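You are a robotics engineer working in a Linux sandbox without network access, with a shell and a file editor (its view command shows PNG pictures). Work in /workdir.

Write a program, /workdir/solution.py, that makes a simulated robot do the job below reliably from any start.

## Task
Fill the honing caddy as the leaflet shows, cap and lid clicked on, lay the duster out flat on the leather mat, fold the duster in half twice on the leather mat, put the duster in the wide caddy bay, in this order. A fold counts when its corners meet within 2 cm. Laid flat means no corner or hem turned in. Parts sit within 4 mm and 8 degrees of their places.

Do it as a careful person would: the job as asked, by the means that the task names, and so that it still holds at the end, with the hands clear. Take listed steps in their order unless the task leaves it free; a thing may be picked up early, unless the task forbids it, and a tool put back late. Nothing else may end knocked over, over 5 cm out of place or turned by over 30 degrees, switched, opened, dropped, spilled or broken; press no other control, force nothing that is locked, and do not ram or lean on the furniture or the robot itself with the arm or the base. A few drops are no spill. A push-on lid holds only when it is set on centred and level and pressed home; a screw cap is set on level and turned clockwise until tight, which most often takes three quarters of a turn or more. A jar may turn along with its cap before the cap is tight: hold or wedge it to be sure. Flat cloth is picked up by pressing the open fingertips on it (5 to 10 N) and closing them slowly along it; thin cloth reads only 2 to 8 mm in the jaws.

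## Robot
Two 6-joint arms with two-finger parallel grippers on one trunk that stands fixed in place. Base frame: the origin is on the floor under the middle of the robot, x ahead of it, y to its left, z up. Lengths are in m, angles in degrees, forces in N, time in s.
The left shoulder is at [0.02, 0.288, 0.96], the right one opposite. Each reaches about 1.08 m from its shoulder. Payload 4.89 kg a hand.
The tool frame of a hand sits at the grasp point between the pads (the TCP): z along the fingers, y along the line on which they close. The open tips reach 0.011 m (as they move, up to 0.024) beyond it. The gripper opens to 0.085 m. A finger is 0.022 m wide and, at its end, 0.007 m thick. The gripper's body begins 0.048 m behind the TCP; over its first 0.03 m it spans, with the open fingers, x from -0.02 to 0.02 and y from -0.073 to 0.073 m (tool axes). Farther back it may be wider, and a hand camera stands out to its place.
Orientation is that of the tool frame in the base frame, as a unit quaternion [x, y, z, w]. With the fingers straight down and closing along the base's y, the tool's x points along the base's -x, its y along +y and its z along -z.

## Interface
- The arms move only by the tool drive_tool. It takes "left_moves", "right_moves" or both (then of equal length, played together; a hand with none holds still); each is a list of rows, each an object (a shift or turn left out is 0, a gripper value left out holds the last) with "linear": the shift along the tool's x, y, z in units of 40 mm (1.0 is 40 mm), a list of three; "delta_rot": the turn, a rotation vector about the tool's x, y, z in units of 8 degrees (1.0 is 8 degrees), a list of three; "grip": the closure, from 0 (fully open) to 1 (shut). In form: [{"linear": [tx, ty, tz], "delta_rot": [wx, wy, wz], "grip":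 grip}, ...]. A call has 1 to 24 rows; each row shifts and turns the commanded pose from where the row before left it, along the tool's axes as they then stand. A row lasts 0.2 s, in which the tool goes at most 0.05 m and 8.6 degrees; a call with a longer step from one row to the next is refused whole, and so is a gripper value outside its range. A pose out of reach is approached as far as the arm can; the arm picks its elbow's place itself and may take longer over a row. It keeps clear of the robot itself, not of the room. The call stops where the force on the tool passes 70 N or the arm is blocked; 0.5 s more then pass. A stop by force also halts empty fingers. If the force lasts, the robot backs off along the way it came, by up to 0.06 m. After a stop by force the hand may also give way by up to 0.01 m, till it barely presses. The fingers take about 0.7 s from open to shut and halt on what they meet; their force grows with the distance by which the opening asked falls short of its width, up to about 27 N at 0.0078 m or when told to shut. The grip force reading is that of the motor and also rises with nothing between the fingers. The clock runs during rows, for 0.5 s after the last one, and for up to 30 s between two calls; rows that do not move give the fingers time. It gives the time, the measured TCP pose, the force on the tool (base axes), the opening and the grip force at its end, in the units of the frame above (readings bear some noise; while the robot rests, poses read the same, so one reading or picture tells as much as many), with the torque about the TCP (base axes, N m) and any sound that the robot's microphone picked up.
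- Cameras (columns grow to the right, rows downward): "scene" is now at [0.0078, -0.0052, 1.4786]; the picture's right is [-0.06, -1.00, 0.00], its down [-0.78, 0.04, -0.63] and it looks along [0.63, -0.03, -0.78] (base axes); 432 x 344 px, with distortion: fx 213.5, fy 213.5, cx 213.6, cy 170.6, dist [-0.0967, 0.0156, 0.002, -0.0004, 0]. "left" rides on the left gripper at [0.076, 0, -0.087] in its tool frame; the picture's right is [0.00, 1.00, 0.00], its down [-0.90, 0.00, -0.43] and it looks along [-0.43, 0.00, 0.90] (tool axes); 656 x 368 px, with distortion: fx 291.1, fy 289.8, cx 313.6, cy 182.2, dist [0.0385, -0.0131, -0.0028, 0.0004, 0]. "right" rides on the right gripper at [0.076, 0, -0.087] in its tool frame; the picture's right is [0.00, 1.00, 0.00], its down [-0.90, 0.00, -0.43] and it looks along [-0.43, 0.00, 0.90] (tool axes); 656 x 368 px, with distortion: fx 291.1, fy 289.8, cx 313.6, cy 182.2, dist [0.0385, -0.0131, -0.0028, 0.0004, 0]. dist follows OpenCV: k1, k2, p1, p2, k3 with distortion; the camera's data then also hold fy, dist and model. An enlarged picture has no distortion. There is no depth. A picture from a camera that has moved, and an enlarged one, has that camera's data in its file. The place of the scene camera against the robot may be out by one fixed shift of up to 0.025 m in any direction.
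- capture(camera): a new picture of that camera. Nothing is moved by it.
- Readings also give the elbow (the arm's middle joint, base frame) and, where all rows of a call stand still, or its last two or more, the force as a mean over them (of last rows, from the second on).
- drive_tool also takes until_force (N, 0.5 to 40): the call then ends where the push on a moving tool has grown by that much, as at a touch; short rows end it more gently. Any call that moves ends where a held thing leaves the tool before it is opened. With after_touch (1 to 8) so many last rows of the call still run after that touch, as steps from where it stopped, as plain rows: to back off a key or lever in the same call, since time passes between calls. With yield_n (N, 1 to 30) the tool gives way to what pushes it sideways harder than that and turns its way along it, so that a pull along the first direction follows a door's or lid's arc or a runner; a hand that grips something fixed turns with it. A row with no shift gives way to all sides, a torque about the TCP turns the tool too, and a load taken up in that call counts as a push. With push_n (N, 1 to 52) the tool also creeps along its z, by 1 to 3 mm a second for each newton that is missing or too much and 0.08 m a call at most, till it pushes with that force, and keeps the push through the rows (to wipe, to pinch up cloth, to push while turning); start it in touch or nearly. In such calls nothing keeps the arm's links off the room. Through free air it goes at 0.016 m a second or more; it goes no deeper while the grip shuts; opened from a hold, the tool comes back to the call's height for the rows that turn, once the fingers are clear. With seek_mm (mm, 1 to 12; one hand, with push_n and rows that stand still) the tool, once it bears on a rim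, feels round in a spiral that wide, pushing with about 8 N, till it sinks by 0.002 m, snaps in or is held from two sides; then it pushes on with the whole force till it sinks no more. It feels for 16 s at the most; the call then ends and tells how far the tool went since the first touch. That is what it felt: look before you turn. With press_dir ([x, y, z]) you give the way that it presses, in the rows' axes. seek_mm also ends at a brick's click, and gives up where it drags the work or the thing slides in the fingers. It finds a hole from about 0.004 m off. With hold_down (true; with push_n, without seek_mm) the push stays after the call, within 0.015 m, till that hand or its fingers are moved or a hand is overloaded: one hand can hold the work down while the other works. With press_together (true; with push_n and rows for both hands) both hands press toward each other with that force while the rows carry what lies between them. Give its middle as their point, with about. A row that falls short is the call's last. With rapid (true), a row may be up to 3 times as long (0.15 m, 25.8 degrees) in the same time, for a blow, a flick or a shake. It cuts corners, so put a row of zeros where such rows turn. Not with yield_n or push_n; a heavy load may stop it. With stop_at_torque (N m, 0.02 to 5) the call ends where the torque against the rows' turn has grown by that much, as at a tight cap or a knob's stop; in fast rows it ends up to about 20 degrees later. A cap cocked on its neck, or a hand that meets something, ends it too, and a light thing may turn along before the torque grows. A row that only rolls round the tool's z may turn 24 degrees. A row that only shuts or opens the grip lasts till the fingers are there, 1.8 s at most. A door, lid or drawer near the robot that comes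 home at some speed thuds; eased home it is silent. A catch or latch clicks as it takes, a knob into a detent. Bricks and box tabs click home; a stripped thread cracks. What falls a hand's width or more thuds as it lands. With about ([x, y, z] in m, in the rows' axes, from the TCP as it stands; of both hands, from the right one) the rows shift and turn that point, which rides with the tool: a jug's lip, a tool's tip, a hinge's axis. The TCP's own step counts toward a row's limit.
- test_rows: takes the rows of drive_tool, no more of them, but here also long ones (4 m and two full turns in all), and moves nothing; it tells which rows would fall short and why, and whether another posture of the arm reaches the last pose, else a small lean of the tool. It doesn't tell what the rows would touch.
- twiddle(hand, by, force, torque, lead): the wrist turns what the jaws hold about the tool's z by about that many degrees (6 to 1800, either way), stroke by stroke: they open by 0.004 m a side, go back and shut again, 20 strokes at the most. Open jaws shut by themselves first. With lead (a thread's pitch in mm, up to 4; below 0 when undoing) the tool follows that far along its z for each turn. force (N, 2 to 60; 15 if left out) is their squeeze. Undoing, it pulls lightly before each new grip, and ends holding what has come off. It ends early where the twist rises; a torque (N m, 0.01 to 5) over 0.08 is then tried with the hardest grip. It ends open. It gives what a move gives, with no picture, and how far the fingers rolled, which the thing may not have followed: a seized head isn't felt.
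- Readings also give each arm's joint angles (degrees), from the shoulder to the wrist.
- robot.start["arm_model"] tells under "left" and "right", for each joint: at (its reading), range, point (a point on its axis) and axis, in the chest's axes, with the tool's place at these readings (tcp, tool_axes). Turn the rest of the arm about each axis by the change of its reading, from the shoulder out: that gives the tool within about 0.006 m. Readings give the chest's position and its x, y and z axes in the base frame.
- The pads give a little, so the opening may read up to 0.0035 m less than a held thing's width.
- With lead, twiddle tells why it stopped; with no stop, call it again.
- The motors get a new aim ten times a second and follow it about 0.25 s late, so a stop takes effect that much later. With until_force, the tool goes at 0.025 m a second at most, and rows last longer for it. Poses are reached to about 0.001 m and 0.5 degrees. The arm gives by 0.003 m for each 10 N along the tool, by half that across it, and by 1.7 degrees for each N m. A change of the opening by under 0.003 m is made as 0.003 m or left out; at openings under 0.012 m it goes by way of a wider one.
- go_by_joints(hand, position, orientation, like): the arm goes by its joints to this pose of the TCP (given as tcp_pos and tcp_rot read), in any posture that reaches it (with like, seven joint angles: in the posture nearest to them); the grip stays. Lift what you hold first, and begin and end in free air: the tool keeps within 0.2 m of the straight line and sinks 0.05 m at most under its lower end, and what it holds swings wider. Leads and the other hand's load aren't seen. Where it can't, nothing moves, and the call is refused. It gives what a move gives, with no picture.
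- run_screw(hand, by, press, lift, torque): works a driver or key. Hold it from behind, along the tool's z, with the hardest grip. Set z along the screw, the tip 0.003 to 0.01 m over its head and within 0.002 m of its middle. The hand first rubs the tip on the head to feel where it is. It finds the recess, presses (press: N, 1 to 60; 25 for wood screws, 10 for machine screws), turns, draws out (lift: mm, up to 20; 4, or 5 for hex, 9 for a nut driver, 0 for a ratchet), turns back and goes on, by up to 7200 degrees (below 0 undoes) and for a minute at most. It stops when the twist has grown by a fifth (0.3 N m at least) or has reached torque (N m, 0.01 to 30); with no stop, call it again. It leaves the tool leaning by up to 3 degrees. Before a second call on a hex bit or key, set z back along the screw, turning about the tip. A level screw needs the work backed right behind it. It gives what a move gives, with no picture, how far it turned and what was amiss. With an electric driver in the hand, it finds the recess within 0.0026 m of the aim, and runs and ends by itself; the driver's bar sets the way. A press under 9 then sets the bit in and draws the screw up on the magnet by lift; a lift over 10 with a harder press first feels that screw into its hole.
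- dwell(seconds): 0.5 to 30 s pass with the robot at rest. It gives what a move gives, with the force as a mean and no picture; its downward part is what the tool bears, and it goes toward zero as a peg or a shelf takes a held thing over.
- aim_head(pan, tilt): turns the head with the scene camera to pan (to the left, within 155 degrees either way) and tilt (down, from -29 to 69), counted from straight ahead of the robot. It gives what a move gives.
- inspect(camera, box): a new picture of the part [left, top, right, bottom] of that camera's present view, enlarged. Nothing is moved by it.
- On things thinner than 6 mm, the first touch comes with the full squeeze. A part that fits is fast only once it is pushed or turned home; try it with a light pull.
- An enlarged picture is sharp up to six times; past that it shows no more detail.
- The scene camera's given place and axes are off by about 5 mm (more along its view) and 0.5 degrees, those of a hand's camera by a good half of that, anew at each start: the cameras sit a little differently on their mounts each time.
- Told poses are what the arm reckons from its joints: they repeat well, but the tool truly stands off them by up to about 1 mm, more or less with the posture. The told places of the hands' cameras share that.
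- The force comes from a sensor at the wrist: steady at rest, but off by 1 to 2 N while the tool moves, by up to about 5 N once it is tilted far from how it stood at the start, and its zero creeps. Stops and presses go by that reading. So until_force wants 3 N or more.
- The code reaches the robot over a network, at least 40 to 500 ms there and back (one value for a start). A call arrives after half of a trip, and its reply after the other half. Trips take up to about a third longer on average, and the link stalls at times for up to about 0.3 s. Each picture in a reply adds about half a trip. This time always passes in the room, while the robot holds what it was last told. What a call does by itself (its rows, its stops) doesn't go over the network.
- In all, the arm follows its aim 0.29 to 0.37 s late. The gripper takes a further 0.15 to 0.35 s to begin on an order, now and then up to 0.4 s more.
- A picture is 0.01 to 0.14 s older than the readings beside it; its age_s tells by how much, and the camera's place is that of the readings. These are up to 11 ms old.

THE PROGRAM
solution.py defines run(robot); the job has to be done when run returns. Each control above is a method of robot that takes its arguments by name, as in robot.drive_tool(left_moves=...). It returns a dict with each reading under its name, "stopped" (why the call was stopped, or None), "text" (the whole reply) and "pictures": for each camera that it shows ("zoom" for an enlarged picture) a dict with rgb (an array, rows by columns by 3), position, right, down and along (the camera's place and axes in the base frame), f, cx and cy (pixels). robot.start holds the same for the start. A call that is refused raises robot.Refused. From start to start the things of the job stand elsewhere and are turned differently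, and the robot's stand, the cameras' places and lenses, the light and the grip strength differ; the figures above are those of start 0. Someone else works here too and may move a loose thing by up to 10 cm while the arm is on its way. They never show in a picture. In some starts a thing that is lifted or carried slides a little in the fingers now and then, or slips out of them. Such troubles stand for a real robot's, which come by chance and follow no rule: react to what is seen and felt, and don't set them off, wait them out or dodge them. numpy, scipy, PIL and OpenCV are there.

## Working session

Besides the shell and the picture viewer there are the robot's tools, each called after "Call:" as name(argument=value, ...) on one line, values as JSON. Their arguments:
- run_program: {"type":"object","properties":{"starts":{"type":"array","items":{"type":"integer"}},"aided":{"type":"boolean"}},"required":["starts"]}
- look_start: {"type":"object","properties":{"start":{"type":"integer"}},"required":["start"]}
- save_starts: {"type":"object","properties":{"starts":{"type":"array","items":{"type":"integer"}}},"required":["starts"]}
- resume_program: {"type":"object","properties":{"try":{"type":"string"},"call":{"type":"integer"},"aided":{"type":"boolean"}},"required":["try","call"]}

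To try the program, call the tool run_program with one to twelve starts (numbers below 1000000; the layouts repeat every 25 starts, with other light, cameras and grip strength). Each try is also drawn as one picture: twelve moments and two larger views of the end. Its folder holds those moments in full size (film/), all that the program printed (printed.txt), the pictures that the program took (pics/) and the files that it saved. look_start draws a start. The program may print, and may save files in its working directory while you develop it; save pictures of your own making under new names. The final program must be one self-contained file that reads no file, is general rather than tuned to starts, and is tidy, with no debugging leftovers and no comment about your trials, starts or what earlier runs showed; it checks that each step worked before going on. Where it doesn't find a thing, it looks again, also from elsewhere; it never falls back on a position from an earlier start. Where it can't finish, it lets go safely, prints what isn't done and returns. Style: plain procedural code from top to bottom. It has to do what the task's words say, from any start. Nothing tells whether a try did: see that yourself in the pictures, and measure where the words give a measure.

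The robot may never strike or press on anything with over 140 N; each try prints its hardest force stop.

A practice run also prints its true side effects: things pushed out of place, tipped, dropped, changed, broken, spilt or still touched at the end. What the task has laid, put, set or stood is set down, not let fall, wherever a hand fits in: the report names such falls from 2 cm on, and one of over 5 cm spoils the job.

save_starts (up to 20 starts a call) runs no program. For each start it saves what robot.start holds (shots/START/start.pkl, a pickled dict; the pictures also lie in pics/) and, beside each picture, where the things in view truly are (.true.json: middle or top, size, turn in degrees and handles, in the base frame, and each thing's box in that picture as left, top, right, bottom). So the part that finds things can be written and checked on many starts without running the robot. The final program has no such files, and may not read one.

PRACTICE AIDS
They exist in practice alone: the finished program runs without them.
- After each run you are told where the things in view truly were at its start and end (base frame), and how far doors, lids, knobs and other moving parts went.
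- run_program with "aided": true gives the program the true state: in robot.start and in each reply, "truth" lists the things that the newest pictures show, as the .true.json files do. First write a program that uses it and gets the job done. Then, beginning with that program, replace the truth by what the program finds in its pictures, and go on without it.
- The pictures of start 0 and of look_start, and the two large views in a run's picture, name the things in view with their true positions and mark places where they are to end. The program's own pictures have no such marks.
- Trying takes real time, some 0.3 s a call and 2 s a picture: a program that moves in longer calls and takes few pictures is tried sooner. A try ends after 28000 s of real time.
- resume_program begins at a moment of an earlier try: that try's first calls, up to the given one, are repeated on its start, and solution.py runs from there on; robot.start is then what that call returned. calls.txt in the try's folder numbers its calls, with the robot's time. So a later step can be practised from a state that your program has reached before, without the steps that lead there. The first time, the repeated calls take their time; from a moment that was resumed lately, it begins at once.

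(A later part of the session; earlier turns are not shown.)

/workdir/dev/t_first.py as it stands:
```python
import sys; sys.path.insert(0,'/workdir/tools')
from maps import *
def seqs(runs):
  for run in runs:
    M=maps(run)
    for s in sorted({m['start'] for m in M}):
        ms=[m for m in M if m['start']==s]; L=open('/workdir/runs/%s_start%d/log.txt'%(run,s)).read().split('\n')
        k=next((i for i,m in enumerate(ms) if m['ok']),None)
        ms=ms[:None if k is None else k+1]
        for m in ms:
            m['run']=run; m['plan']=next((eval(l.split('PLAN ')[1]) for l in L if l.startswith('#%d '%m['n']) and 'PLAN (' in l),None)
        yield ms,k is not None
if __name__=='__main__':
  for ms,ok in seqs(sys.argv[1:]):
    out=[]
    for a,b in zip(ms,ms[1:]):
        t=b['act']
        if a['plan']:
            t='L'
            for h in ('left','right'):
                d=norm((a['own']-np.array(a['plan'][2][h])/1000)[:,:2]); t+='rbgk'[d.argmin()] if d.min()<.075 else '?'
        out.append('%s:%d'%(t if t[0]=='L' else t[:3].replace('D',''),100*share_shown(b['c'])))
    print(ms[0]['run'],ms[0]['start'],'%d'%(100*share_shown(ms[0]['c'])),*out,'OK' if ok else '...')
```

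```bash
cd /workdir && OMP_NUM_THREADS=1 python dev/t_first.py 064; grep -h "LAG\|stroke\|STAGE\|SEEN" runs/064_start209/log.txt | tail -22 | cut -c1-200; grep -h "force on the tool passed\|70 N" runs/064_start2{09,15}/log.txt | cut -c1-260
```

```text
064 202 30 Lgr:48 Lkb:81 -v:86 Lkr:83 -u:99 +u:101 OK
064 205 31 Lkg:54 Lkr:80 -u:97 -v:98 +u:102 +v:102 -u:103 S3:100 +v:100 S2:101 OK
064 209 39 Lkr:83 -u:99 +u:102 OK
064 210 43 Lkr:59 Lgb:63 Lkr:78 +v:87 -u:99 +u:101 S3:101 OK
064 212 32 Lkr:60 Lgb:93 +u:101 +v:102 S3:101 OK
064 213 34 Lgr:28 sha:29 Lgr:30 Lkb:39 Lgb:43 Lkb:46 Lgb:54 ...
064 215 44 Lkr:59 Lgb:86 Lkr:81 -u:97 -v:98 -v:98 +u:101 +v:102 S3:102 OK
064 218 36 Lkb:42 Lgk:83 -u:97 +u:100 S2:100 -v:101 +v:102 OK
064 221 35 Lgr:35 Lkr:33 Lgb:40 Lgb:41 Lgb:42 Lg?:57 Lbr:64 Lgk:67 ...
064 222 39 Lkg:82 +u:95 +v:98 -v:99 -v:99 -u:101 OK
064 223 33 Lkg:53 Lrb:81 +v:98 -v:99 +v:101 +u:101 -v:100 S3:100 OK
064 227 30 Lgr:54 Lgb:88 +u:100 +v:99 -u:101 S3:99 OK
#266 SEEN area 0.39 184/33 100/26 162/42 200/33 XY [ 57 200 168 141 223 168] 3D 223
#291 SEEN area 0.84 172/14 230/44 251/9 254/9 XY [199 243 242 220 316 321] 3D 321
#303 SEEN area 0.99 242/5 242/5 242/6 248/5 XY [243 245 243 241 343 343] 3D 343
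#315 SEEN area 1.02 243/5 246/6 246/3 247/3 XY [246 244 246 246 348 345] 3D 348
#315 STAGE laid flat
#337 SEEN area 0.51 122/3 247/5 123/3 246/4 XY [  4 245   4 245 249 241] 3D 248
#337 STAGE folded once
#363 SEEN area 0.26 118/3 126/16 126/8 121/15 XY [20  9  0 11 11  9] 3D 20
#363 LAG 20
#363 > stroke
#368 < stroke True 
#373 SEEN area 0.25 118/1 123/16 122/7 118/9 XY [18  2  1 18 19  2] 3D 19
#373 LAG 16
#373 > stroke
#384 < stroke True 
#388 SEEN area 0.24 118/1 119/14 121/5 119/5 XY [12  8  1 19 20  7] 3D 20
#388 LAG 14
#388 STAGE folded twice
#413 SEEN area 0.26 117/3 122/7 124/13 127/7 XY [ 5 23 18 12 29  7] 3D 28
#413 LAG 10
#413 LAG 10
#413 STAGE put in the bay
#374  . 675.0 {'rapid': True} l9 [661.6 311.1 980.1] F[-0.8  2.2 -0.7] g0.0/34.1 !! left hand out of reach, approached as far as the arm can: row 7 (row 7: the arm would meet the other arm; short by 0.068 m and 1.0 degrees) | stops so far: 1, the hardest at 74
#376  . 678.9 {'rapid': True} l9 [ 649.   310.2 1014.8] F[-1.1  1.3  1.5] g1.3/2.0 !! left hand out of reach, approached as far as the arm can: row 6 (row 6: the arm would meet the other arm; short by 0.065 m and 2.0 degrees) | stops so far: 2, the hardest at 
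#378  . 682.9 {'rapid': True} l9 [ 655.3  314.1 1011.4] F[-0.8  2.1  1.2] g0.0/33.6 !! left hand out of reach, approached as far as the arm can: row 6 (row 6: the arm would meet the other arm; short by 0.046 m and 1.0 degrees) | stops so far: 3, the hardest at
#308 . 555.3 {'push_n': 6} l11 [767.7  59.9 768.9] F[ 0.9 -0.3  0.8] g0.0/25.2 r11 [ 633.4 -104.3  767.9] F[-0.2 -0.1  1.2] g0.0/23.3 !! stops so far: 1, the hardest at 70 N | stopped in row 11 (right hand): the force on the tool passed its limit at 70 N (the 
#309 . 556.8 {} l4 [768.   59.9 827.9] F[ 0.8 -0.7 -0.5] g0.0/26.0 r4 [ 633.3 -104.4  827.8] F[ 0.4  0.3 -1.1] g0.0/23.0 !! stops so far: 1, the hardest at 70 N
#310 . 559.6 {'rapid': True} l10 [ 330.2  359.2 1031.4] F[ 0.8 -0.8  0.1] g30.0/0.1 !! stops so far: 1, the hardest at 70 N
#311 . 561.5 {'rapid': True} r6 [ 628.5   20.7 1072.7] F[ 0.  -1.8 -1. ] g85.2/0.2 !! stops so far: 1, the hardest at 70 N
#313 . 563.1 {'rapid': True} r4 [ 538.4  111.5 1072.1] F[ 1.  -0.3 -0.6] g85.2/0.1 !! stops so far: 1, the hardest at 70 N
#315 . 565.1 {'rapid': True} r5 [758.1  72.  839. ] F[ 0.8 -0.7 -0.6] g0.0/25.7 !! stops so far: 1, the hardest at 70 N
#316 . 567.0 {'rapid': True} l6 [595.5 210.7 837.4] F[0.5 0.  0. ] g0.0/25.4 !! stops so far: 1, the hardest at 70 N
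#317 . 568.7 {} l5 [596.4 211.7 784.3] F[ 0.7 -0.7  0.4] g0.0/26.0 r5 [757.8  72.9 783.3] F[ 1.1 -0.1 -0.1] g0.0/26.1 !! stops so far: 1, the hardest at 70 N
#318 . 570.6 {'until_force': 5} r5 [757.9  72.1 769.8] F[ 0.8 -0.4  0.8] g0.0/25.8 !! stops so far: 1, the hardest at 70 N | stopped in row 5 (right hand): touch
#319 . 572.4 {'until_force': 5} l5 [597.1 210.8 768.9] F[-2.3  0.3  5.9] g0.0/25.3 !! stops so far: 1, the hardest at 70 N | stopped in row 5 (left hand): touch
#320 . 575.3 {'push_n': 6} l11 [648.3 255.8 767.7] F[-3.3 -3.6  5.6] g0.0/25.7 r11 [812.8 114.6 769.7] F[-1.5 -2.2  4.5] g0.0/25.9 !! stops so far: 1, the hardest at 70 N
#321 . 576.8 {} l4 [649.2 256.2 825.2] F[ 0.7 -0.6 -0.3] g0.0/25.8 r4 [813.  115.1 827.2] F[ 0.7  0.7 -0.8] g0.0/26.1 !! stops so far: 1, the hardest at 70 N
#322 . 578.9 {'rapid': True} l7 [ 330.4  361.  1029.7] F[ 0.8 -0.8  0.2] g30.0/0.0 !! stops so far: 1, the hardest at 70 N
#323 . 580.8 {'rapid': True} r6 [ 662.8   22.7 1099.6] F[ 0.2 -1.  -0.8] g85.2/0.1 !! stops so far: 1, the hardest at 70 N
#325 . 582.4 {'rapid': True} r4 [ 564.2  122.3 1101. ] F[ 1.2  0.1 -0.9] g85.2/0.0 !! stops so far: 1, the hardest at 70 N
#327 . 584.5 {'rapid': True} r5 [505.5  58.  839. ] F[0.7 0.5 0.1] g0.0/26.2 !! stops so far: 1, the hardest at 70 N
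#328 . 588.0 {'rapid': True} l10 [809.6 108.9 837.8] F[ 0.9 -0.7  0.1] g0.0/26.0 !! stops so far: 1, the hardest at 70 N
#329 . 589.6 {} l5 [809.1 105.5 784.6] F[ 0.7 -0.8  0.4] g0.0/25.5 r5 [506.5  58.9 783.5] F[ 0.5 -0.2  0.3] g0.0/25.3 !! stops so far: 1, the hardest at 70 N
#330 . 591.4 {'until_force': 5} r5 [506.3  60.3 769.6] F[1.1 0.4 0.4] g0.0/26.0 !! stops so far: 1, the hardest at 70 N | stopped in row 5 (right hand): touch
#331 . 593.3 {'until_force': 5} l5 [809.4 105.4 769.1] F[ 0.3 -0.7  1.5] g0.0/26.3 !! stops so far: 1, the hardest at 70 N | stopped in row 5 (left hand): touch
#332 . 594.6 {'push_n': 6} l3 [813.8 106.2 769.1] F[-4.7 -1.4  7. ] g0.0/25.3 r3 [502.1  58.4 769.5] F[5.4 1.2 5.9] g0.0/26.0 !! stops so far: 1, the hardest at 70 N
#333 . 595.8 {} l3 [815.3 107.5 826.2] F[ 0.8 -0.8 -0.5] g0.0/25.5 r3 [499.7  58.3 825.3] F[-0.2  0.1 -1.2] g0.0/25.4 !! stops so far: 1, the hardest at 70 N
#334 . 598.8 {'rapid': True} l9 [ 329.7  359.1 1028.9] F[ 0.9 -0.9 -0.4] g30.0/0.2 !! stops so far: 1, the hardest at 70 N
#335 . 600.7 {'rapid': True} r6 [ 662.5    6.6 1080.1] F[ 0.4 -1.  -0.2] g84.8/0.0 !! stops so far: 1, the hardest at 70 N
#337 . 602.5 {'rapid': True} r4 [ 599.8  124.5 1081.5] F[ 0.7 -0.9  0.1] g84.8/0.0 !! stops so far: 1, the hardest at 70 N
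#339  . 604.5 {'rapid': True} r5 [589.6  -8.7 836.2] F[ 0.7  0.1 -1.1] g42.0/0.0 !! stops so far: 1, the hardest at 70 N
#340  . 607.6 {'rapid': True} l11 [713.7 170.7 835.3] F[ 0.4 -0.7  0. ] g42.0/0.0 !! stops so far: 1, the hardest at 70 N
#341  . 609.3 {} l5 [714.5 173.1 780.6] F[ 0.3 -1.   0.3] g42.0/0.0 r5 [588.7  -8.3 780.3] F[ 0.  -1.   0.1] g42.0/0.0 !! stops so far: 1, the hardest at 70 N
#342  . 611.1 {'until_force': 5} r5 [588.   -8.  766.8] F[-0.1 -0.3  0.5] g42.0/0.1 !! stops so far: 1, the hardest at 70 N | stopped in row 5 (right hand): touch
#343  . 613.0 {'until_force': 5} l5 [714.6 171.8 766.2] F[ 0.6 -0.8  1. ] g42.0/0.7 !! stops so far: 1, the hardest at 70 N | stopped in row 5 (left hand): touch
#344  . 614.4 {'push_n': 8} l4 [714.7 171.8 766. ] F[-1.3 -0.2  9. ] g42.4/1.2 r4 [588.   -8.  766.5] F[-1.1 -1.3  6.5] g42.0/0.2 !! stops so far: 1, the hardest at 70 N
#345  . 615.9 {'push_n': 8} l4 [715.  171.6 765.9] F[-1.5 -0.3  8.3] g42.4/1.2 r4 [588.   -8.  766.5] F[-1.2 -1.2  6.6] g42.0/0.3 !! stops so far: 1, the hardest at 70 N
#346  . 624.2 {'push_n': 8} l8 [715.5 171.7 768.1] F[ 0.5 -0.2  8.2] g2.0/32.1 r8 [588.8  -7.6 768.4] F[ 1.4 -1.1  7.2] g3.6/3.9 !! stops so far: 1, the hardest at 70 N
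#347  . 625.6 {} l4 [714.6 171.8 773. ] F[ 0.4 -0.8 -0.2] g2.0/31.6 r4 [587.8  -8.1 771.6] F[ 0.6 -0.2 -0.7] g2.0/31.7 !! stops so far: 1, the hardest at 70 N
#348  . 631.1 {} l24 [756.9 138.  851. ] F[ 1.1  0.1 -0.6] g2.0/32.5 r24 [601.5 -15.8 851.2] F[1.3 0.7 0.1] g2.0/31.4 !! stops so far: 1, the hardest at 70 N
#349  . 634.0 {} l11 [677.  218.9 767.9] F[ 0.7 -0.3 -0.3] g2.0/32.1 r11 [522.7  63.7 767.5] F[ 1.8  1.2 -0.4] g2.0/31.3 !! stops so far: 1, the hardest at 70 N
#351  . 635.8 {} l5 [684.  212.  778.9] F[ 0.8  0.  -0.5] g30.0/0.1 r5 [528.8  56.8 779.4] F[ 1.3  1.6 -0.3] g30.0/0.1 !! stops so far: 1, the hardest at 70 N
#352  . 638.1 {} l8 [652.3 243.  839.9] F[ 0.5  0.7 -0.9] g30.0/0.1 r8 [498.   87.9 839. ] F[ 0.5  1.5 -0.7] g30.0/0.0 !! stops so far: 1, the hardest at 70 N
#353 . 641.0 {'rapid': True} l11 [ 330.5  359.2 1030.9] F[ 0.6 -0.8  0. ] g30.0/0.1 !! stops so far: 1, the hardest at 70 N
#354 . 643.3 {'rapid': True} r8 [ 662.3    1.4 1078. ] F[-0.3 -1.  -0.2] g85.2/0.1 !! stops so far: 1, the hardest at 70 N
#356 . 644.9 {'rapid': True} r4 [ 598.2  120.5 1080.5] F[ 0.6  0.1 -0.9] g85.2/0.1 !! stops so far: 1, the hardest at 70 N
#358  . 647.9 {'rapid': True} r10 [497.9 -52.4 812.8] F[0.2 1.9 0.3] g39.6/0.0 !! stops so far: 1, the hardest at 70 N
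#359   . 650.8 {'rapid': True} l11 [524.   69.4 832.5] F[ 0.3 -0.5  0.5] g46.0/0.0 !! stops so far: 1, the hardest at 70 N
#360   . 652.5 {} l5 [524.9  68.3 780.5] F[ 0.5 -0.6  0.4] g46.0/0.0 !! stops so far: 1, the hardest at 70 N
#361   . 654.3 {'until_force': 5} l5 [525.1  67.9 766.4] F[ 0.  -0.5  1.6] g46.0/0.0 !! stops so far: 1, the hardest at 70 N | stopped in row 5 (left hand): touch
#362   . 656.2 {} l6 [541.5  51.  766.6] F[-0.2 -0.4  1.1] g46.0/0.1 !! stops so far: 1, the hardest at 70 N
#364   . 658.2 {'push_n': 6} l6 [552.5  40.1 768.6] F[-3.2  3.6  8.9] g15.2/3.1 !! stops so far: 1, the hardest at 70 N
#366   . 659.4 {} l1 [553.3  40.4 771. ] F[ 0.3 -0.8  0. ] g14.0/0.0 !! stops so far: 1, the hardest at 70 N | stopped in row 1 (left hand): the held thing left the tool
#367   . 660.9 {} l2 [553.3  40.4 771. ] F[ 0.2 -0.7  0.2] g2.0/31.4 !! stops so far: 1, the hardest at 70 N
#368  . 663.6 {} l10 [537.5  63.6 803.7] F[ 0.7  0.2 -0.6] g2.0/31.8 !! stops so far: 1, the hardest at 70 N
#369  . 666.5 {} r11 [559.6  26.4 783.3] F[0.6 1.1 0.7] g39.6/0.1 !! stops so far: 1, the hardest at 70 N
#370  . 669.0 {} l9 [526.4  66.  771.2] F[ 1.1  0.3 -0.3] g2.0/31.7 r9 [600.7  -8.6 781.4] F[0.1 1.8 0.4] g39.6/0.0 !! stops so far: 1, the hardest at 70 N
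#371  . 671.0 {} r7 [591.8 -17.4 769.2] F[0.7 1.5 0.2] g2.0/31.4 !! stops so far: 1, the hardest at 70 N
#372  . 676.5 {} l24 [657.1 195.2 806.8] F[ 1.2 -3.7  0.5] g2.0/32.3 r24 [716.3 104.4 813.6] F[-0.4  4.5 -0.9] g2.0/32.0 !! stops so far: 1, the hardest at 70 N
#373  . 678.2 {} l5 [671.9 206.4 772.8] F[ 2.4 -6.1  2.6] g2.4/31.9 r5 [725.6 115.5 783.3] F[-1.7  6.8  0. ] g2.0/31.6 !! stops so far: 1, the hardest at 70 N
#374  . 679.9 {} r5 [742.  129.3 785.4] F[-0.5  0.5 -0.3] g45.2/0.0 !! stops so far: 1, the hardest at 70 N
#375  . 682.6 {} r10 [761.  150.9 823.4] F[ 1.1  0.7 -1. ] g45.2/0.0 !! stops so far: 1, the hardest at 70 N
#377  . 684.2 {} l4 [677.  199.7 783.3] F[ 0.2  0.9 -0.9] g30.0/0.0 !! stops so far: 1, the hardest at 70 N
#378  . 686.3 {} l7 [651.3 236.7 844. ] F[ 0.6  0.2 -0.8] g30.0/0.1 !! stops so far: 1, the hardest at 70 N
#379 . 688.4 {'rapid': True} l7 [ 330.3  359.3 1030. ] F[ 0.5 -0.6  0. ] g30.0/0.0 !! stops so far: 1, the hardest at 70 N
#380 . 690.9 {'rapid': True} r9 [ 691.2   46.3 1065.8] F[-0.1 -1.3 -0.2] g85.2/0.2 !! stops so far: 1, the hardest at 70 N
#382 . 692.5 {'rapid': True} r4 [ 601.1  135.9 1065.6] F[ 0.3 -0.2  0.2] g85.2/0.2 !! stops so far: 1, the hardest at 70 N
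#384  . 694.6 {'rapid': True} r5 [746.  127.4 841. ] F[ 0.4  0.1 -0.8] g0.0/25.6 !! stops so far: 1, the hardest at 70 N
#385  . 696.3 {} r5 [746.1 127.7 787. ] F[ 0.7 -0.1 -0.3] g0.0/25.8 !! stops so far: 1, the hardest at 70 N
#386  . 698.0 {'until_force': 5} r5 [746.2 128.  771.3] F[-0.1  0.3  3.2] g0.0/25.5 !! stops so far: 1, the hardest at 70 N
#387  . 699.5 {} r4 [750.6 141.  771.2] F[ 0.5 -2.4  3.5] g0.0/25.9 !! stops so far: 1, the hardest at 70 N
#388  . 700.7 {} r3 [750.6 141.1 829.2] F[ 1.1 -0.7 -1.5] g0.0/25.8 !! stops so far: 1, the hardest at 70 N
#389 . 702.4 {'rapid': True} r5 [ 712.8   85.  1010.7] F[ 0.7 -0.5 -0.3] g85.2/0.1 !! stops so far: 1, the hardest at 70 N
#391 . 704.0 {'rapid': True} r4 [ 639.1  158.1 1009.4] F[0.6 0.2 0.2] g85.2/0.1 !! stops so far: 1, the hardest at 70 N
#393   . 705.3 {} r1 [ 639.   158.  1009.6] F[0.6 0.1 0.2] g85.2/0.0 !! stops so far: 1, the hardest at 70 N
#394   . 707.8 {'rapid': True} r9 [ 748.1 -316.1 1141.5] F[ 0.7 -1.2 -0.2] g85.2/0.0 !! stops so far: 1, the hardest at 70 N
#396   . 711.4 {'rapid': True} r8 [649.2  81.3 834.1] F[ 0.5 -0.6 -0.4] g46.4/0.0 !! stops so far: 1, the hardest at 70 N
#397   . 713.0 {} r5 [647.6  82.7 780.5] F[ 0.7 -0.6  0. ] g46.4/0.0 !! stops so far: 1, the hardest at 70 N
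#398   . 715.0 {'until_force': 5} r5 [648.1  83.2 767.8] F[0.6 0.  1. ] g46.4/0.3 !! stops so far: 1, the hardest at 70 N | stopped in row 5 (right hand): touch
#399   . 716.9 {} r6 [664.8  99.9 767.6] F[-0.1 -0.7 -0.1] g46.4/0.1 !! stops so far: 1, the hardest at 70 N
#401   . 718.9 {'push_n': 6} r6 [675.4 110.3 769.5] F[-3.4 -3.8  5.5] g15.2/2.8 !! stops so far: 1, the hardest at 70 N
#403   . 719.9 {} r1 [675.7 111.1 771. ] F[-0.3 -0.9 -0.8] g14.0/0.2 !! stops so far: 1, the hardest at 70 N
#404   . 726.6 {} r2 [675.9 111.1 771.3] F[ 0.1 -0.3 -0.5] g6.0/5.0 !! stops so far: 1, the hardest at 70 N
#407  . 730.9 {} r17 [654.5 -41.9 812.1] F[ 0.1  0.6 -0.5] g5.6/4.8 !! stops so far: 1, the hardest at 70 N
#410  . 736.0 {} r21 [ 799.8 -232.1  783.1] F[ 0.1 -1.9  0.4] g5.6/3.4 !! stops so far: 1, the hardest at 70 N
#412  . 737.6 {} r4 [ 792.7 -221.4  790.6] F[ 0.5 -1.2 -0.4] g29.6/0.1 !! stops so far: 1, the hardest at 70 N
#413  . 739.5 {} r6 [ 814.2 -254.7  851.3] F[-0.5 -1.1 -0.2] g29.6/0.1 !! stops so far: 1, the hardest at 70 N
#414 . 741.1 {'rapid': True} r5 [ 821.  -221.2 1044.3] F[ 0.6 -1.  -0.4] g85.2/0.1 !! stops so far: 1, the hardest at 70 N
#416 . 742.8 {'rapid': True} r4 [ 737.7 -138.7 1044.4] F[ 1.  -0.1  0.3] g85.2/0.1 !! stops so far: 1, the hardest at 70 N
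#418 . 745.6 {'rapid': True} r9 [ 450.4 -599.7 1049.3] F[ 1.  -0.4 -0.2] g30.4/0.1 !! stops so far: 1, the hardest at 70 N
```

```bash
cd /workdir && cat src/b_move.py && grep -E "^#(36[89]|37[0-9]|380) " runs/064_start209/log.txt | cut -c1-330; grep -E "^#(30[3-8]) " runs/064_start215/log.txt | cut -c1-420; grep -n "^308\|^ *308" runs/064_start215/calls.txt | cut -c1-300
```

```text
# ---------------------------------------------------------------- moving

def note(job, reply):
    job["now"] = reply
    job["heard"].append(reply["text"].lower())
    return reply


def tcp(job, hand):
    now = job["now"]
    return pose(now[hand + "_tcp_pos"], Rotation.from_quat(now[hand + "_tcp_rot"]).as_matrix())


def gap(job, hand):
    return job["now"][hand + "_finger_gap"]


def force(job, hand):
    return np.array(job["now"][hand + "_contact_force"])


def closure(opening):
    return float(np.clip(1 - opening / 0.085, 0, 1))


def row_between(A, B):
    return {"linear": (A[:3, :3].T @ (B[:3, 3] - A[:3, 3]) / 0.04).tolist(),
            "delta_rot": (turn_between(A, B) / 8).tolist()}


def drive(job, paths, step=0.04, spin=8.0, openings=None, rest=0, **options):
    """Takes each hand through its list of poses in straight lines; tells why it stopped early."""
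    last = {hand: tcp(job, hand) for hand in paths}
    rows = {hand: [] for hand in paths}
    for goals in zip(*paths.values()):
        goals = dict(zip(paths, goals))
        count = int(max(1, *(np.ceil(max(norm(T[:3, 3] - last[hand][:3, 3]) / step,
                                         norm(turn_between(last[hand], T)) / spin))
                             for hand, T in goals.items())))
        for hand, T in goals.items():
            stops = [blend(last[hand], T, k / count) for k in range(count + 1)]
            rows[hand] += [row_between(A, B) for A, B in zip(stops, stops[1:])]
        last = goals
    for hand in paths:
        rows[hand] += [{"linear": [0, 0, 0]} for _ in range(rest)]
        if openings and hand in openings:
            rows[hand][0]["grip"] = closure(openings[hand])
    for first in range(0, len(rows[hand]), 24):
        moves = {hand + "_moves": rows[hand][first:first + 24] for hand in paths}
        reply = note(job, job["robot"].drive_tool(**moves, **options))
        if reply["stopped"]:
            return reply["stopped"]
    return None


def rise(job, hands, by, **options):
    return drive(job, {hand: [shifted(tcp(job, hand), by * UP)] for hand in hands}, **options)


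def grip(job, hand, opening):
    note(job, job["robot"].drive_tool(**{hand + "_moves": [{"grip": closure(opening)}, {"linear": [0, 0, 0]}]}))
    return gap(job, hand)


def joints_of(job, hand):
    return np.delete(np.array(job["now"][hand + "_joint angles"], float), 2)


def other(hand):
    return "left" if hand == "right" else "right"


def arm_balls(hand, joints, opening):
    T, links = place_arm(hand, joints)
    return np.vstack([links, moved_balls(T, gripper_balls(round(opening, 3)))])


def sweep(stops):
    """Joint angles in small steps through a list of postures."""
    legs = [np.linspace(a, b, 2 + int(np.max(np.abs(b - a) / [2.5, 2.5, 5, 6, 6, 8])))[1:] for a, b in zip(stops, stops[1:])]
    return np.vstack(legs)


def find_route(job, hand, goal, opening, solids, load=None):
    """Tool poses that lead to the goal clear of the room, the things and the other arm, or None."""
    here, there = joints_of(job, hand), solve_arm(hand, goal, spare=0)
    if there is None:
        return None
    mate = arm_balls(other(hand), joints_of(job, other(hand)), gap(job, other(hand)))
    mate = mate[mate[:, 3] > 0.005]

    def room(joints):
        balls = arm_balls(hand, joints, opening)
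        if load is not None:
            balls = np.vstack([balls, moved_balls(place_arm(hand, joints)[0], load)])
        return min(distance_to(solids, balls), distance_between(balls[::2], mate) - 0.01)

    lifts = np.multiply.outer(sorted(itertools.product((0, 3, 7, 13, 21), repeat=2), key=sum), [0, -1.3, 0.6, -0.7, 0, 0])
    swerves = np.random.default_rng(0).normal(0, (8, 8, 10, 15, 10, 25), (80, 2, 6)) * np.linspace(0.2, 1.5, 80)[:, None, None]
    ends = min(room(here), room(there))
    best, best_path = min(0.002, ends - 0.002), None
    for first, last in lifts if load is not None else [*lifts, *swerves + np.outer((0.2, -0.2), there - here)]:
        path = sweep([here, here + first, there + last, there])
        if np.any(path < JOINT_LOW - 3) or np.any(path > JOINT_HIGH + 3):
            continue
        least = np.inf
        for joints in path[np.argsort(np.arange(len(path)) % 4, kind="stable")]:
            least = min(least, room(joints))
            if least <= best:
                break
        if least > best:
            best, best_path = least, path
        if best > min(0.02, ends - 0.002) and best_path is not None:
            break
    if best_path is None:
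        return None
    return [place_arm(hand, joints)[0] for joints in best_path[:-1]] + [goal]


def thinned(start, path, step, spin):
    """The path redrawn as poses that lie one full row apart."""
    path = [start] + path
    lengths = [max(norm(B[:3, 3] - A[:3, 3]) / step, norm(turn_between(A, B)) / spin, 1e-6) for A, B in zip(path, path[1:])]
    marks = np.concatenate([[0], np.cumsum(lengths)])
    places = np.interp(np.linspace(0, marks[-1], int(marks[-1]) + 2)[1:-1], marks, np.arange(len(path)))
    return [blend(path[int(k)], path[int(k) + 1], k % 1) for k in places] + [path[-1]]


def travel(job, hand, goal, opening=None, load=None, ignore=(), rest=1):
    """Takes a hand through free air to the goal; tells whether it got there."""
    width = gap(job, hand) if opening is None else opening
    path = find_route(job, hand, goal, width, obstacles(job, ignore), load)
    if path is None:
        return False
    pace = 1.0 if load is not None else 1.8
    path = thinned(tcp(job, hand), path, 0.046 * pace, 8.0 * pace)
    drive(job, {hand: path}, step=0.049 * pace, spin=8.5 * pace, rest=rest, rapid=pace > 1,
          openings=None if opening is None else {hand: opening})
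    return norm(tcp(job, hand)[:3, 3] - goal[:3, 3]) < 0.008 and norm(turn_between(tcp(job, hand), goal)) < 4
#368  . 666.2 {} l3 [825.5 204.  828.6] F[ 1.3 -0.2  0.3] g0.0/33.5 
#368 < stroke True 
#369 . 669.0 {'rapid': True} l9 [ 331.6  360.7 1031.9] F[ 1.5 -0.3  0.6] g30.0/0.0 
#370 . 670.6 {'rapid': True} r4 [736.2 114.8 999.4] F[0.2 0.4 0.8] g84.8/0.0 
#372 . 672.4 {'rapid': True} r4 [ 689.3  208.7 1005.9] F[-0.4  0.2 -0.5] g84.8/0.2 
#373 CLOTH seen [[42,136,7],[54,122,6],[54,120,4],[53,121,5]] sides [18  3  1 18] 0.26 top 18.0 real 1519
#373 SEEN area 0.25 118/1 123/16 122/7 118/9 XY [18  2  1 18 19  2] 3D 19
#373 LAG 16
#373 > stroke
#374  . 675.0 {'rapid': True} l9 [661.6 311.1 980.1] F[-0.8  2.2 -0.7] g0.0/34.1 !! left hand out of reach, approached as far as the arm can: row 7 (row 7: the arm would meet the other arm; short by 0.068 m and 1.0 degrees) | stops so far: 1, the hardest at 74 N | stopped in row 7 (right hand): the force on the tool passed its l
#374  !! travel failed left [827.2 202.4 841.8]
#375  . 677.0 {'rapid': True} l6 [ 329.4  355.  1033.7] F[ 1.7 -0.2  1. ] g30.0/0.0 !! stops so far: 1, the hardest at 74 N
#376  . 678.9 {'rapid': True} l9 [ 649.   310.2 1014.8] F[-1.1  1.3  1.5] g1.3/2.0 !! left hand out of reach, approached as far as the arm can: row 6 (row 6: the arm would meet the other arm; short by 0.065 m and 2.0 degrees) | stops so far: 2, the hardest at 74 N | stopped in row 7 (left hand): the force on the tool passed its 
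#376  !! travel failed left [827.2 202.4 841.8]
#377  . 681.0 {'rapid': True} l6 [ 330.5  359.  1030.7] F[ 1.4 -0.4  0.8] g30.0/0.1 !! stops so far: 2, the hardest at 74 N
#378  . 682.9 {'rapid': True} l9 [ 655.3  314.1 1011.4] F[-0.8  2.1  1.2] g0.0/33.6 !! left hand out of reach, approached as far as the arm can: row 6 (row 6: the arm would meet the other arm; short by 0.046 m and 1.0 degrees) | stops so far: 3, the hardest at 74 N | stopped in row 7 (right hand): the force on the tool passed it
#378  !! travel failed left [827.2 202.4 841.8]
#379  . 684.9 {'rapid': True} l6 [ 329.3  357.7 1029.2] F[ 1.2 -0.3  0.7] g30.0/0.1 !! stops so far: 3, the hardest at 74 N
#380  . 687.1 {'rapid': True} r4 [820.5 204.3 843.5] F[-0.3 -0.1  0. ] g0.0/30.1 !! stops so far: 3, the hardest at 74 N
#303 . 544.7 {'rapid': True} r5 [582.4 -54.3 835.9] F[ 1.3  0.1 -0.8] g0.0/23.4 
#304 . 547.1 {'rapid': True} l8 [709.2 103.3 839. ] F[ 0.5 -0.6 -0.1] g0.0/25.9 
#305 . 548.8 {} l5 [709.  102.1 783.7] F[ 0.4 -1.1  0.2] g0.0/25.6 r5 [583.3 -54.  780.6] F[ 0.1 -1.2 -0.1] g0.0/23.3 
#306 . 550.5 {'until_force': 5} r5 [583.5 -54.1 769.4] F[0.8 0.3 0.4] g0.0/23.5 !! stopped in row 5 (right hand): touch
#307 . 552.3 {'until_force': 5} l5 [708.8 102.8 769.2] F[ 0.7 -0.6  0.9] g0.0/26.0 !! stopped in row 5 (left hand): touch
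#308 . 555.3 {'push_n': 6} l11 [767.7  59.9 768.9] F[ 0.9 -0.3  0.8] g0.0/25.2 r11 [ 633.4 -104.3  767.9] F[-0.2 -0.1  1.2] g0.0/23.3 !! stops so far: 1, the hardest at 70 N | stopped in row 11 (right hand): the force on the tool passed its limit at 70 N (the readings are from after the stop)
308:308 555.3 s drive_tool
```

```bash
cd /workdir && OMP_NUM_THREADS=1 python tools/lays.py 064 0.62 6 213 221 && python -c "
import cv2; print(cv2.imread('/workdir/pics/m1.png').shape)"
```

```text
Traceback (most recent call last):
  File "/workdir/tools/lays.py", line 4, in <module>
    run,px,cols=sys.argv[1],int(sys.argv[2]),int(sys.argv[3]); M=maps(run); ims=[]; R=.19
                            ~~~^^^^^^^^^^^^^
ValueError: invalid literal for int() with base 10: '0.62'
```

View /workdir/pics/m1.png

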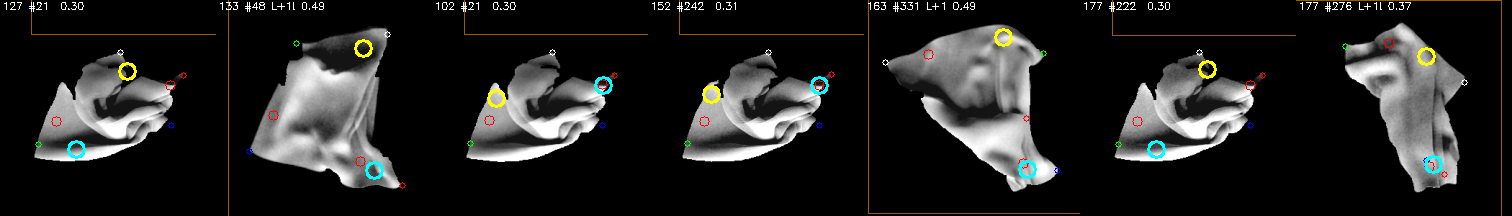

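```bash
cd /workdir && cat tools/lays.py && OMP_NUM_THREADS=1 python tools/lays.py 064 260 6 213 221 && grep -h "PLAN\|PINCH" runs/064_start2{13,21}/log.txt | cut -c1-130
```

```text
import sys; sys.path.insert(0,'/workdir/tools')
from maps import *
# lays.py RUN px cols starts : top views of the flatten sequence with the next pinch places
run,px,cols=sys.argv[1],int(sys.argv[2]),int(sys.argv[3]); M=maps(run); ims=[]; R=.19
for s in sys.argv[4:]:
    d='/workdir/runs/%s_start%s'%(run,s); V=load(d); L=open(d+'/log.txt').read().split('\n'); row=[]
    for m in [m for m in M if m['start']==int(s)][:cols]:
        v=[v for v in V if v['n']<=m['n']][-1]; c=m['c']; mid=(c['rim'].min(0)+c['rim'].max(0))/2
        g=np.linspace(-R,R,px); grid=mid+flat(np.dstack(np.meshgrid(g,-g)))
        im=sample(cv2.GaussianBlur(v['rgb'],(0,0),1).astype(np.float32),project(v,apply(m['job']['bench'],grid))); im=np.ascontiguousarray(np.clip(im*225/np.percentile(im[...,0],96),0,255).astype(np.uint8)[:,:,::-1])
        P=lambda p:tuple((((p-mid)[:2]*[1,-1]/R/2+.5)*px).astype(int))
        for j,p in enumerate(m['own']): cv2.circle(im,P(p),3,[(0,0,255),(255,0,0),(0,160,0),(0,0,0)][j],-1)
        for l in L:
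            if l.startswith('#%d '%m['n']) and 'PLAN (' in l:
                pl=eval(l.split('PLAN ')[1])
                for h,p in pl[2].items(): cv2.circle(im,P(np.array(p)/1000),7,(255,255,255) if h=='left' else (255,255,0),1)
        cv2.putText(im,'%d #%d %s %.2f'%(m['start'],m['n'],m['act'],share_shown(c)),(2,11),0,.42,(255,255,255),1); row.append(im)
    ims+=row+[0*row[0]]*(cols-len(row))
sheet(ims,cols)
#230 PLAN ('-1', 0.15, {'right': [-17.0, -246.0, 0.0], 'left': [-156.0, -270.0, 0.0]})
#240  PINCH ok r3.6/8N l2.3/38N
#270  PINCH 0.0 r30.0/0N
#274 PLAN ('-1', 0.19, {'right': [-79.0, -108.0, 3.0], 'left': [-46.0, 55.0, 3.0]})
#285  PINCH ok r3.3/38N l4.0/13N
#302 PLAN ('+1', 0.19, {'left': [-91.0, 16.0, 6.0], 'right': [-105.0, -79.0, 6.0]})
#312  PINCH ok l2.3/38N r5.3/5N
#329 PLAN ('-1', 0.15, {'right': [88.0, -66.0, 3.0], 'left': [-1.0, 84.0, 3.0]})
#338  PINCH ok r4.0/8N l2.0/38N
#355 PLAN ('+1', 0.19, {'left': [28.0, -20.0, 6.0], 'right': [-72.0, -109.0, 3.0]})
#365  PINCH ok l2.0/37N r7.9/9N
#382 PLAN ('-1', 0.15, {'right': [23.0, -73.0, 3.0], 'left': [-46.0, 34.0, 3.0]})
#391  PINCH ok r3.6/6N l2.3/38N
#256 PLAN ('-1', 0.15, {'right': [-36.0, -226.0, 0.0], 'left': [-180.0, -268.0, 0.0]})
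#266  PINCH ok r3.3/21N l1.9/22N
#283 PLAN ('+1', 0.19, {'left': [-19.0, -19.0, 8.0], 'right': [-50.0, -104.0, 6.0]})
#295  PINCH 0.0 l35.9/0N r35.9/0N
#300 PLAN ('+1', 0.15, {'left': [-83.0, 70.0, 3.0], 'right': [-6.0, -63.0, 3.0]})
#309  PINCH ok l2.2/22N r3.0/10N
#326 PLAN ('+1', 0.22, {'left': [78.0, 65.0, 3.0], 'right': [59.0, -79.0, 3.0]})
#336  PINCH ok l3.0/22N r3.0/10N
#357 PLAN ('+1', 0.19, {'left': [81.0, 61.0, 3.0], 'right': [105.0, -97.0, 3.0]})
#366  PINCH ok l1.9/22N r3.3/22N
#383 PLAN ('+1', 0.15, {'left': [87.0, 78.0, 3.0], 'right': [13.0, -122.0, 3.0]})
#393  PINCH ok l1.5/22N r3.0/22N
#410 PLAN ('-1', 0.19, {'right': [57.0, -111.0, 3.0], 'left': [-77.0, -8.0, 3.0]})
#420  PINCH ok r11.5/21N l3.0/22N
#437 PLAN ('+1', 0.15, {'left': [3.0, 47.0, 6.0], 'right': [-71.0, -100.0, 3.0]})
#446  PINCH ok l8.9/20N r3.0/22N
```

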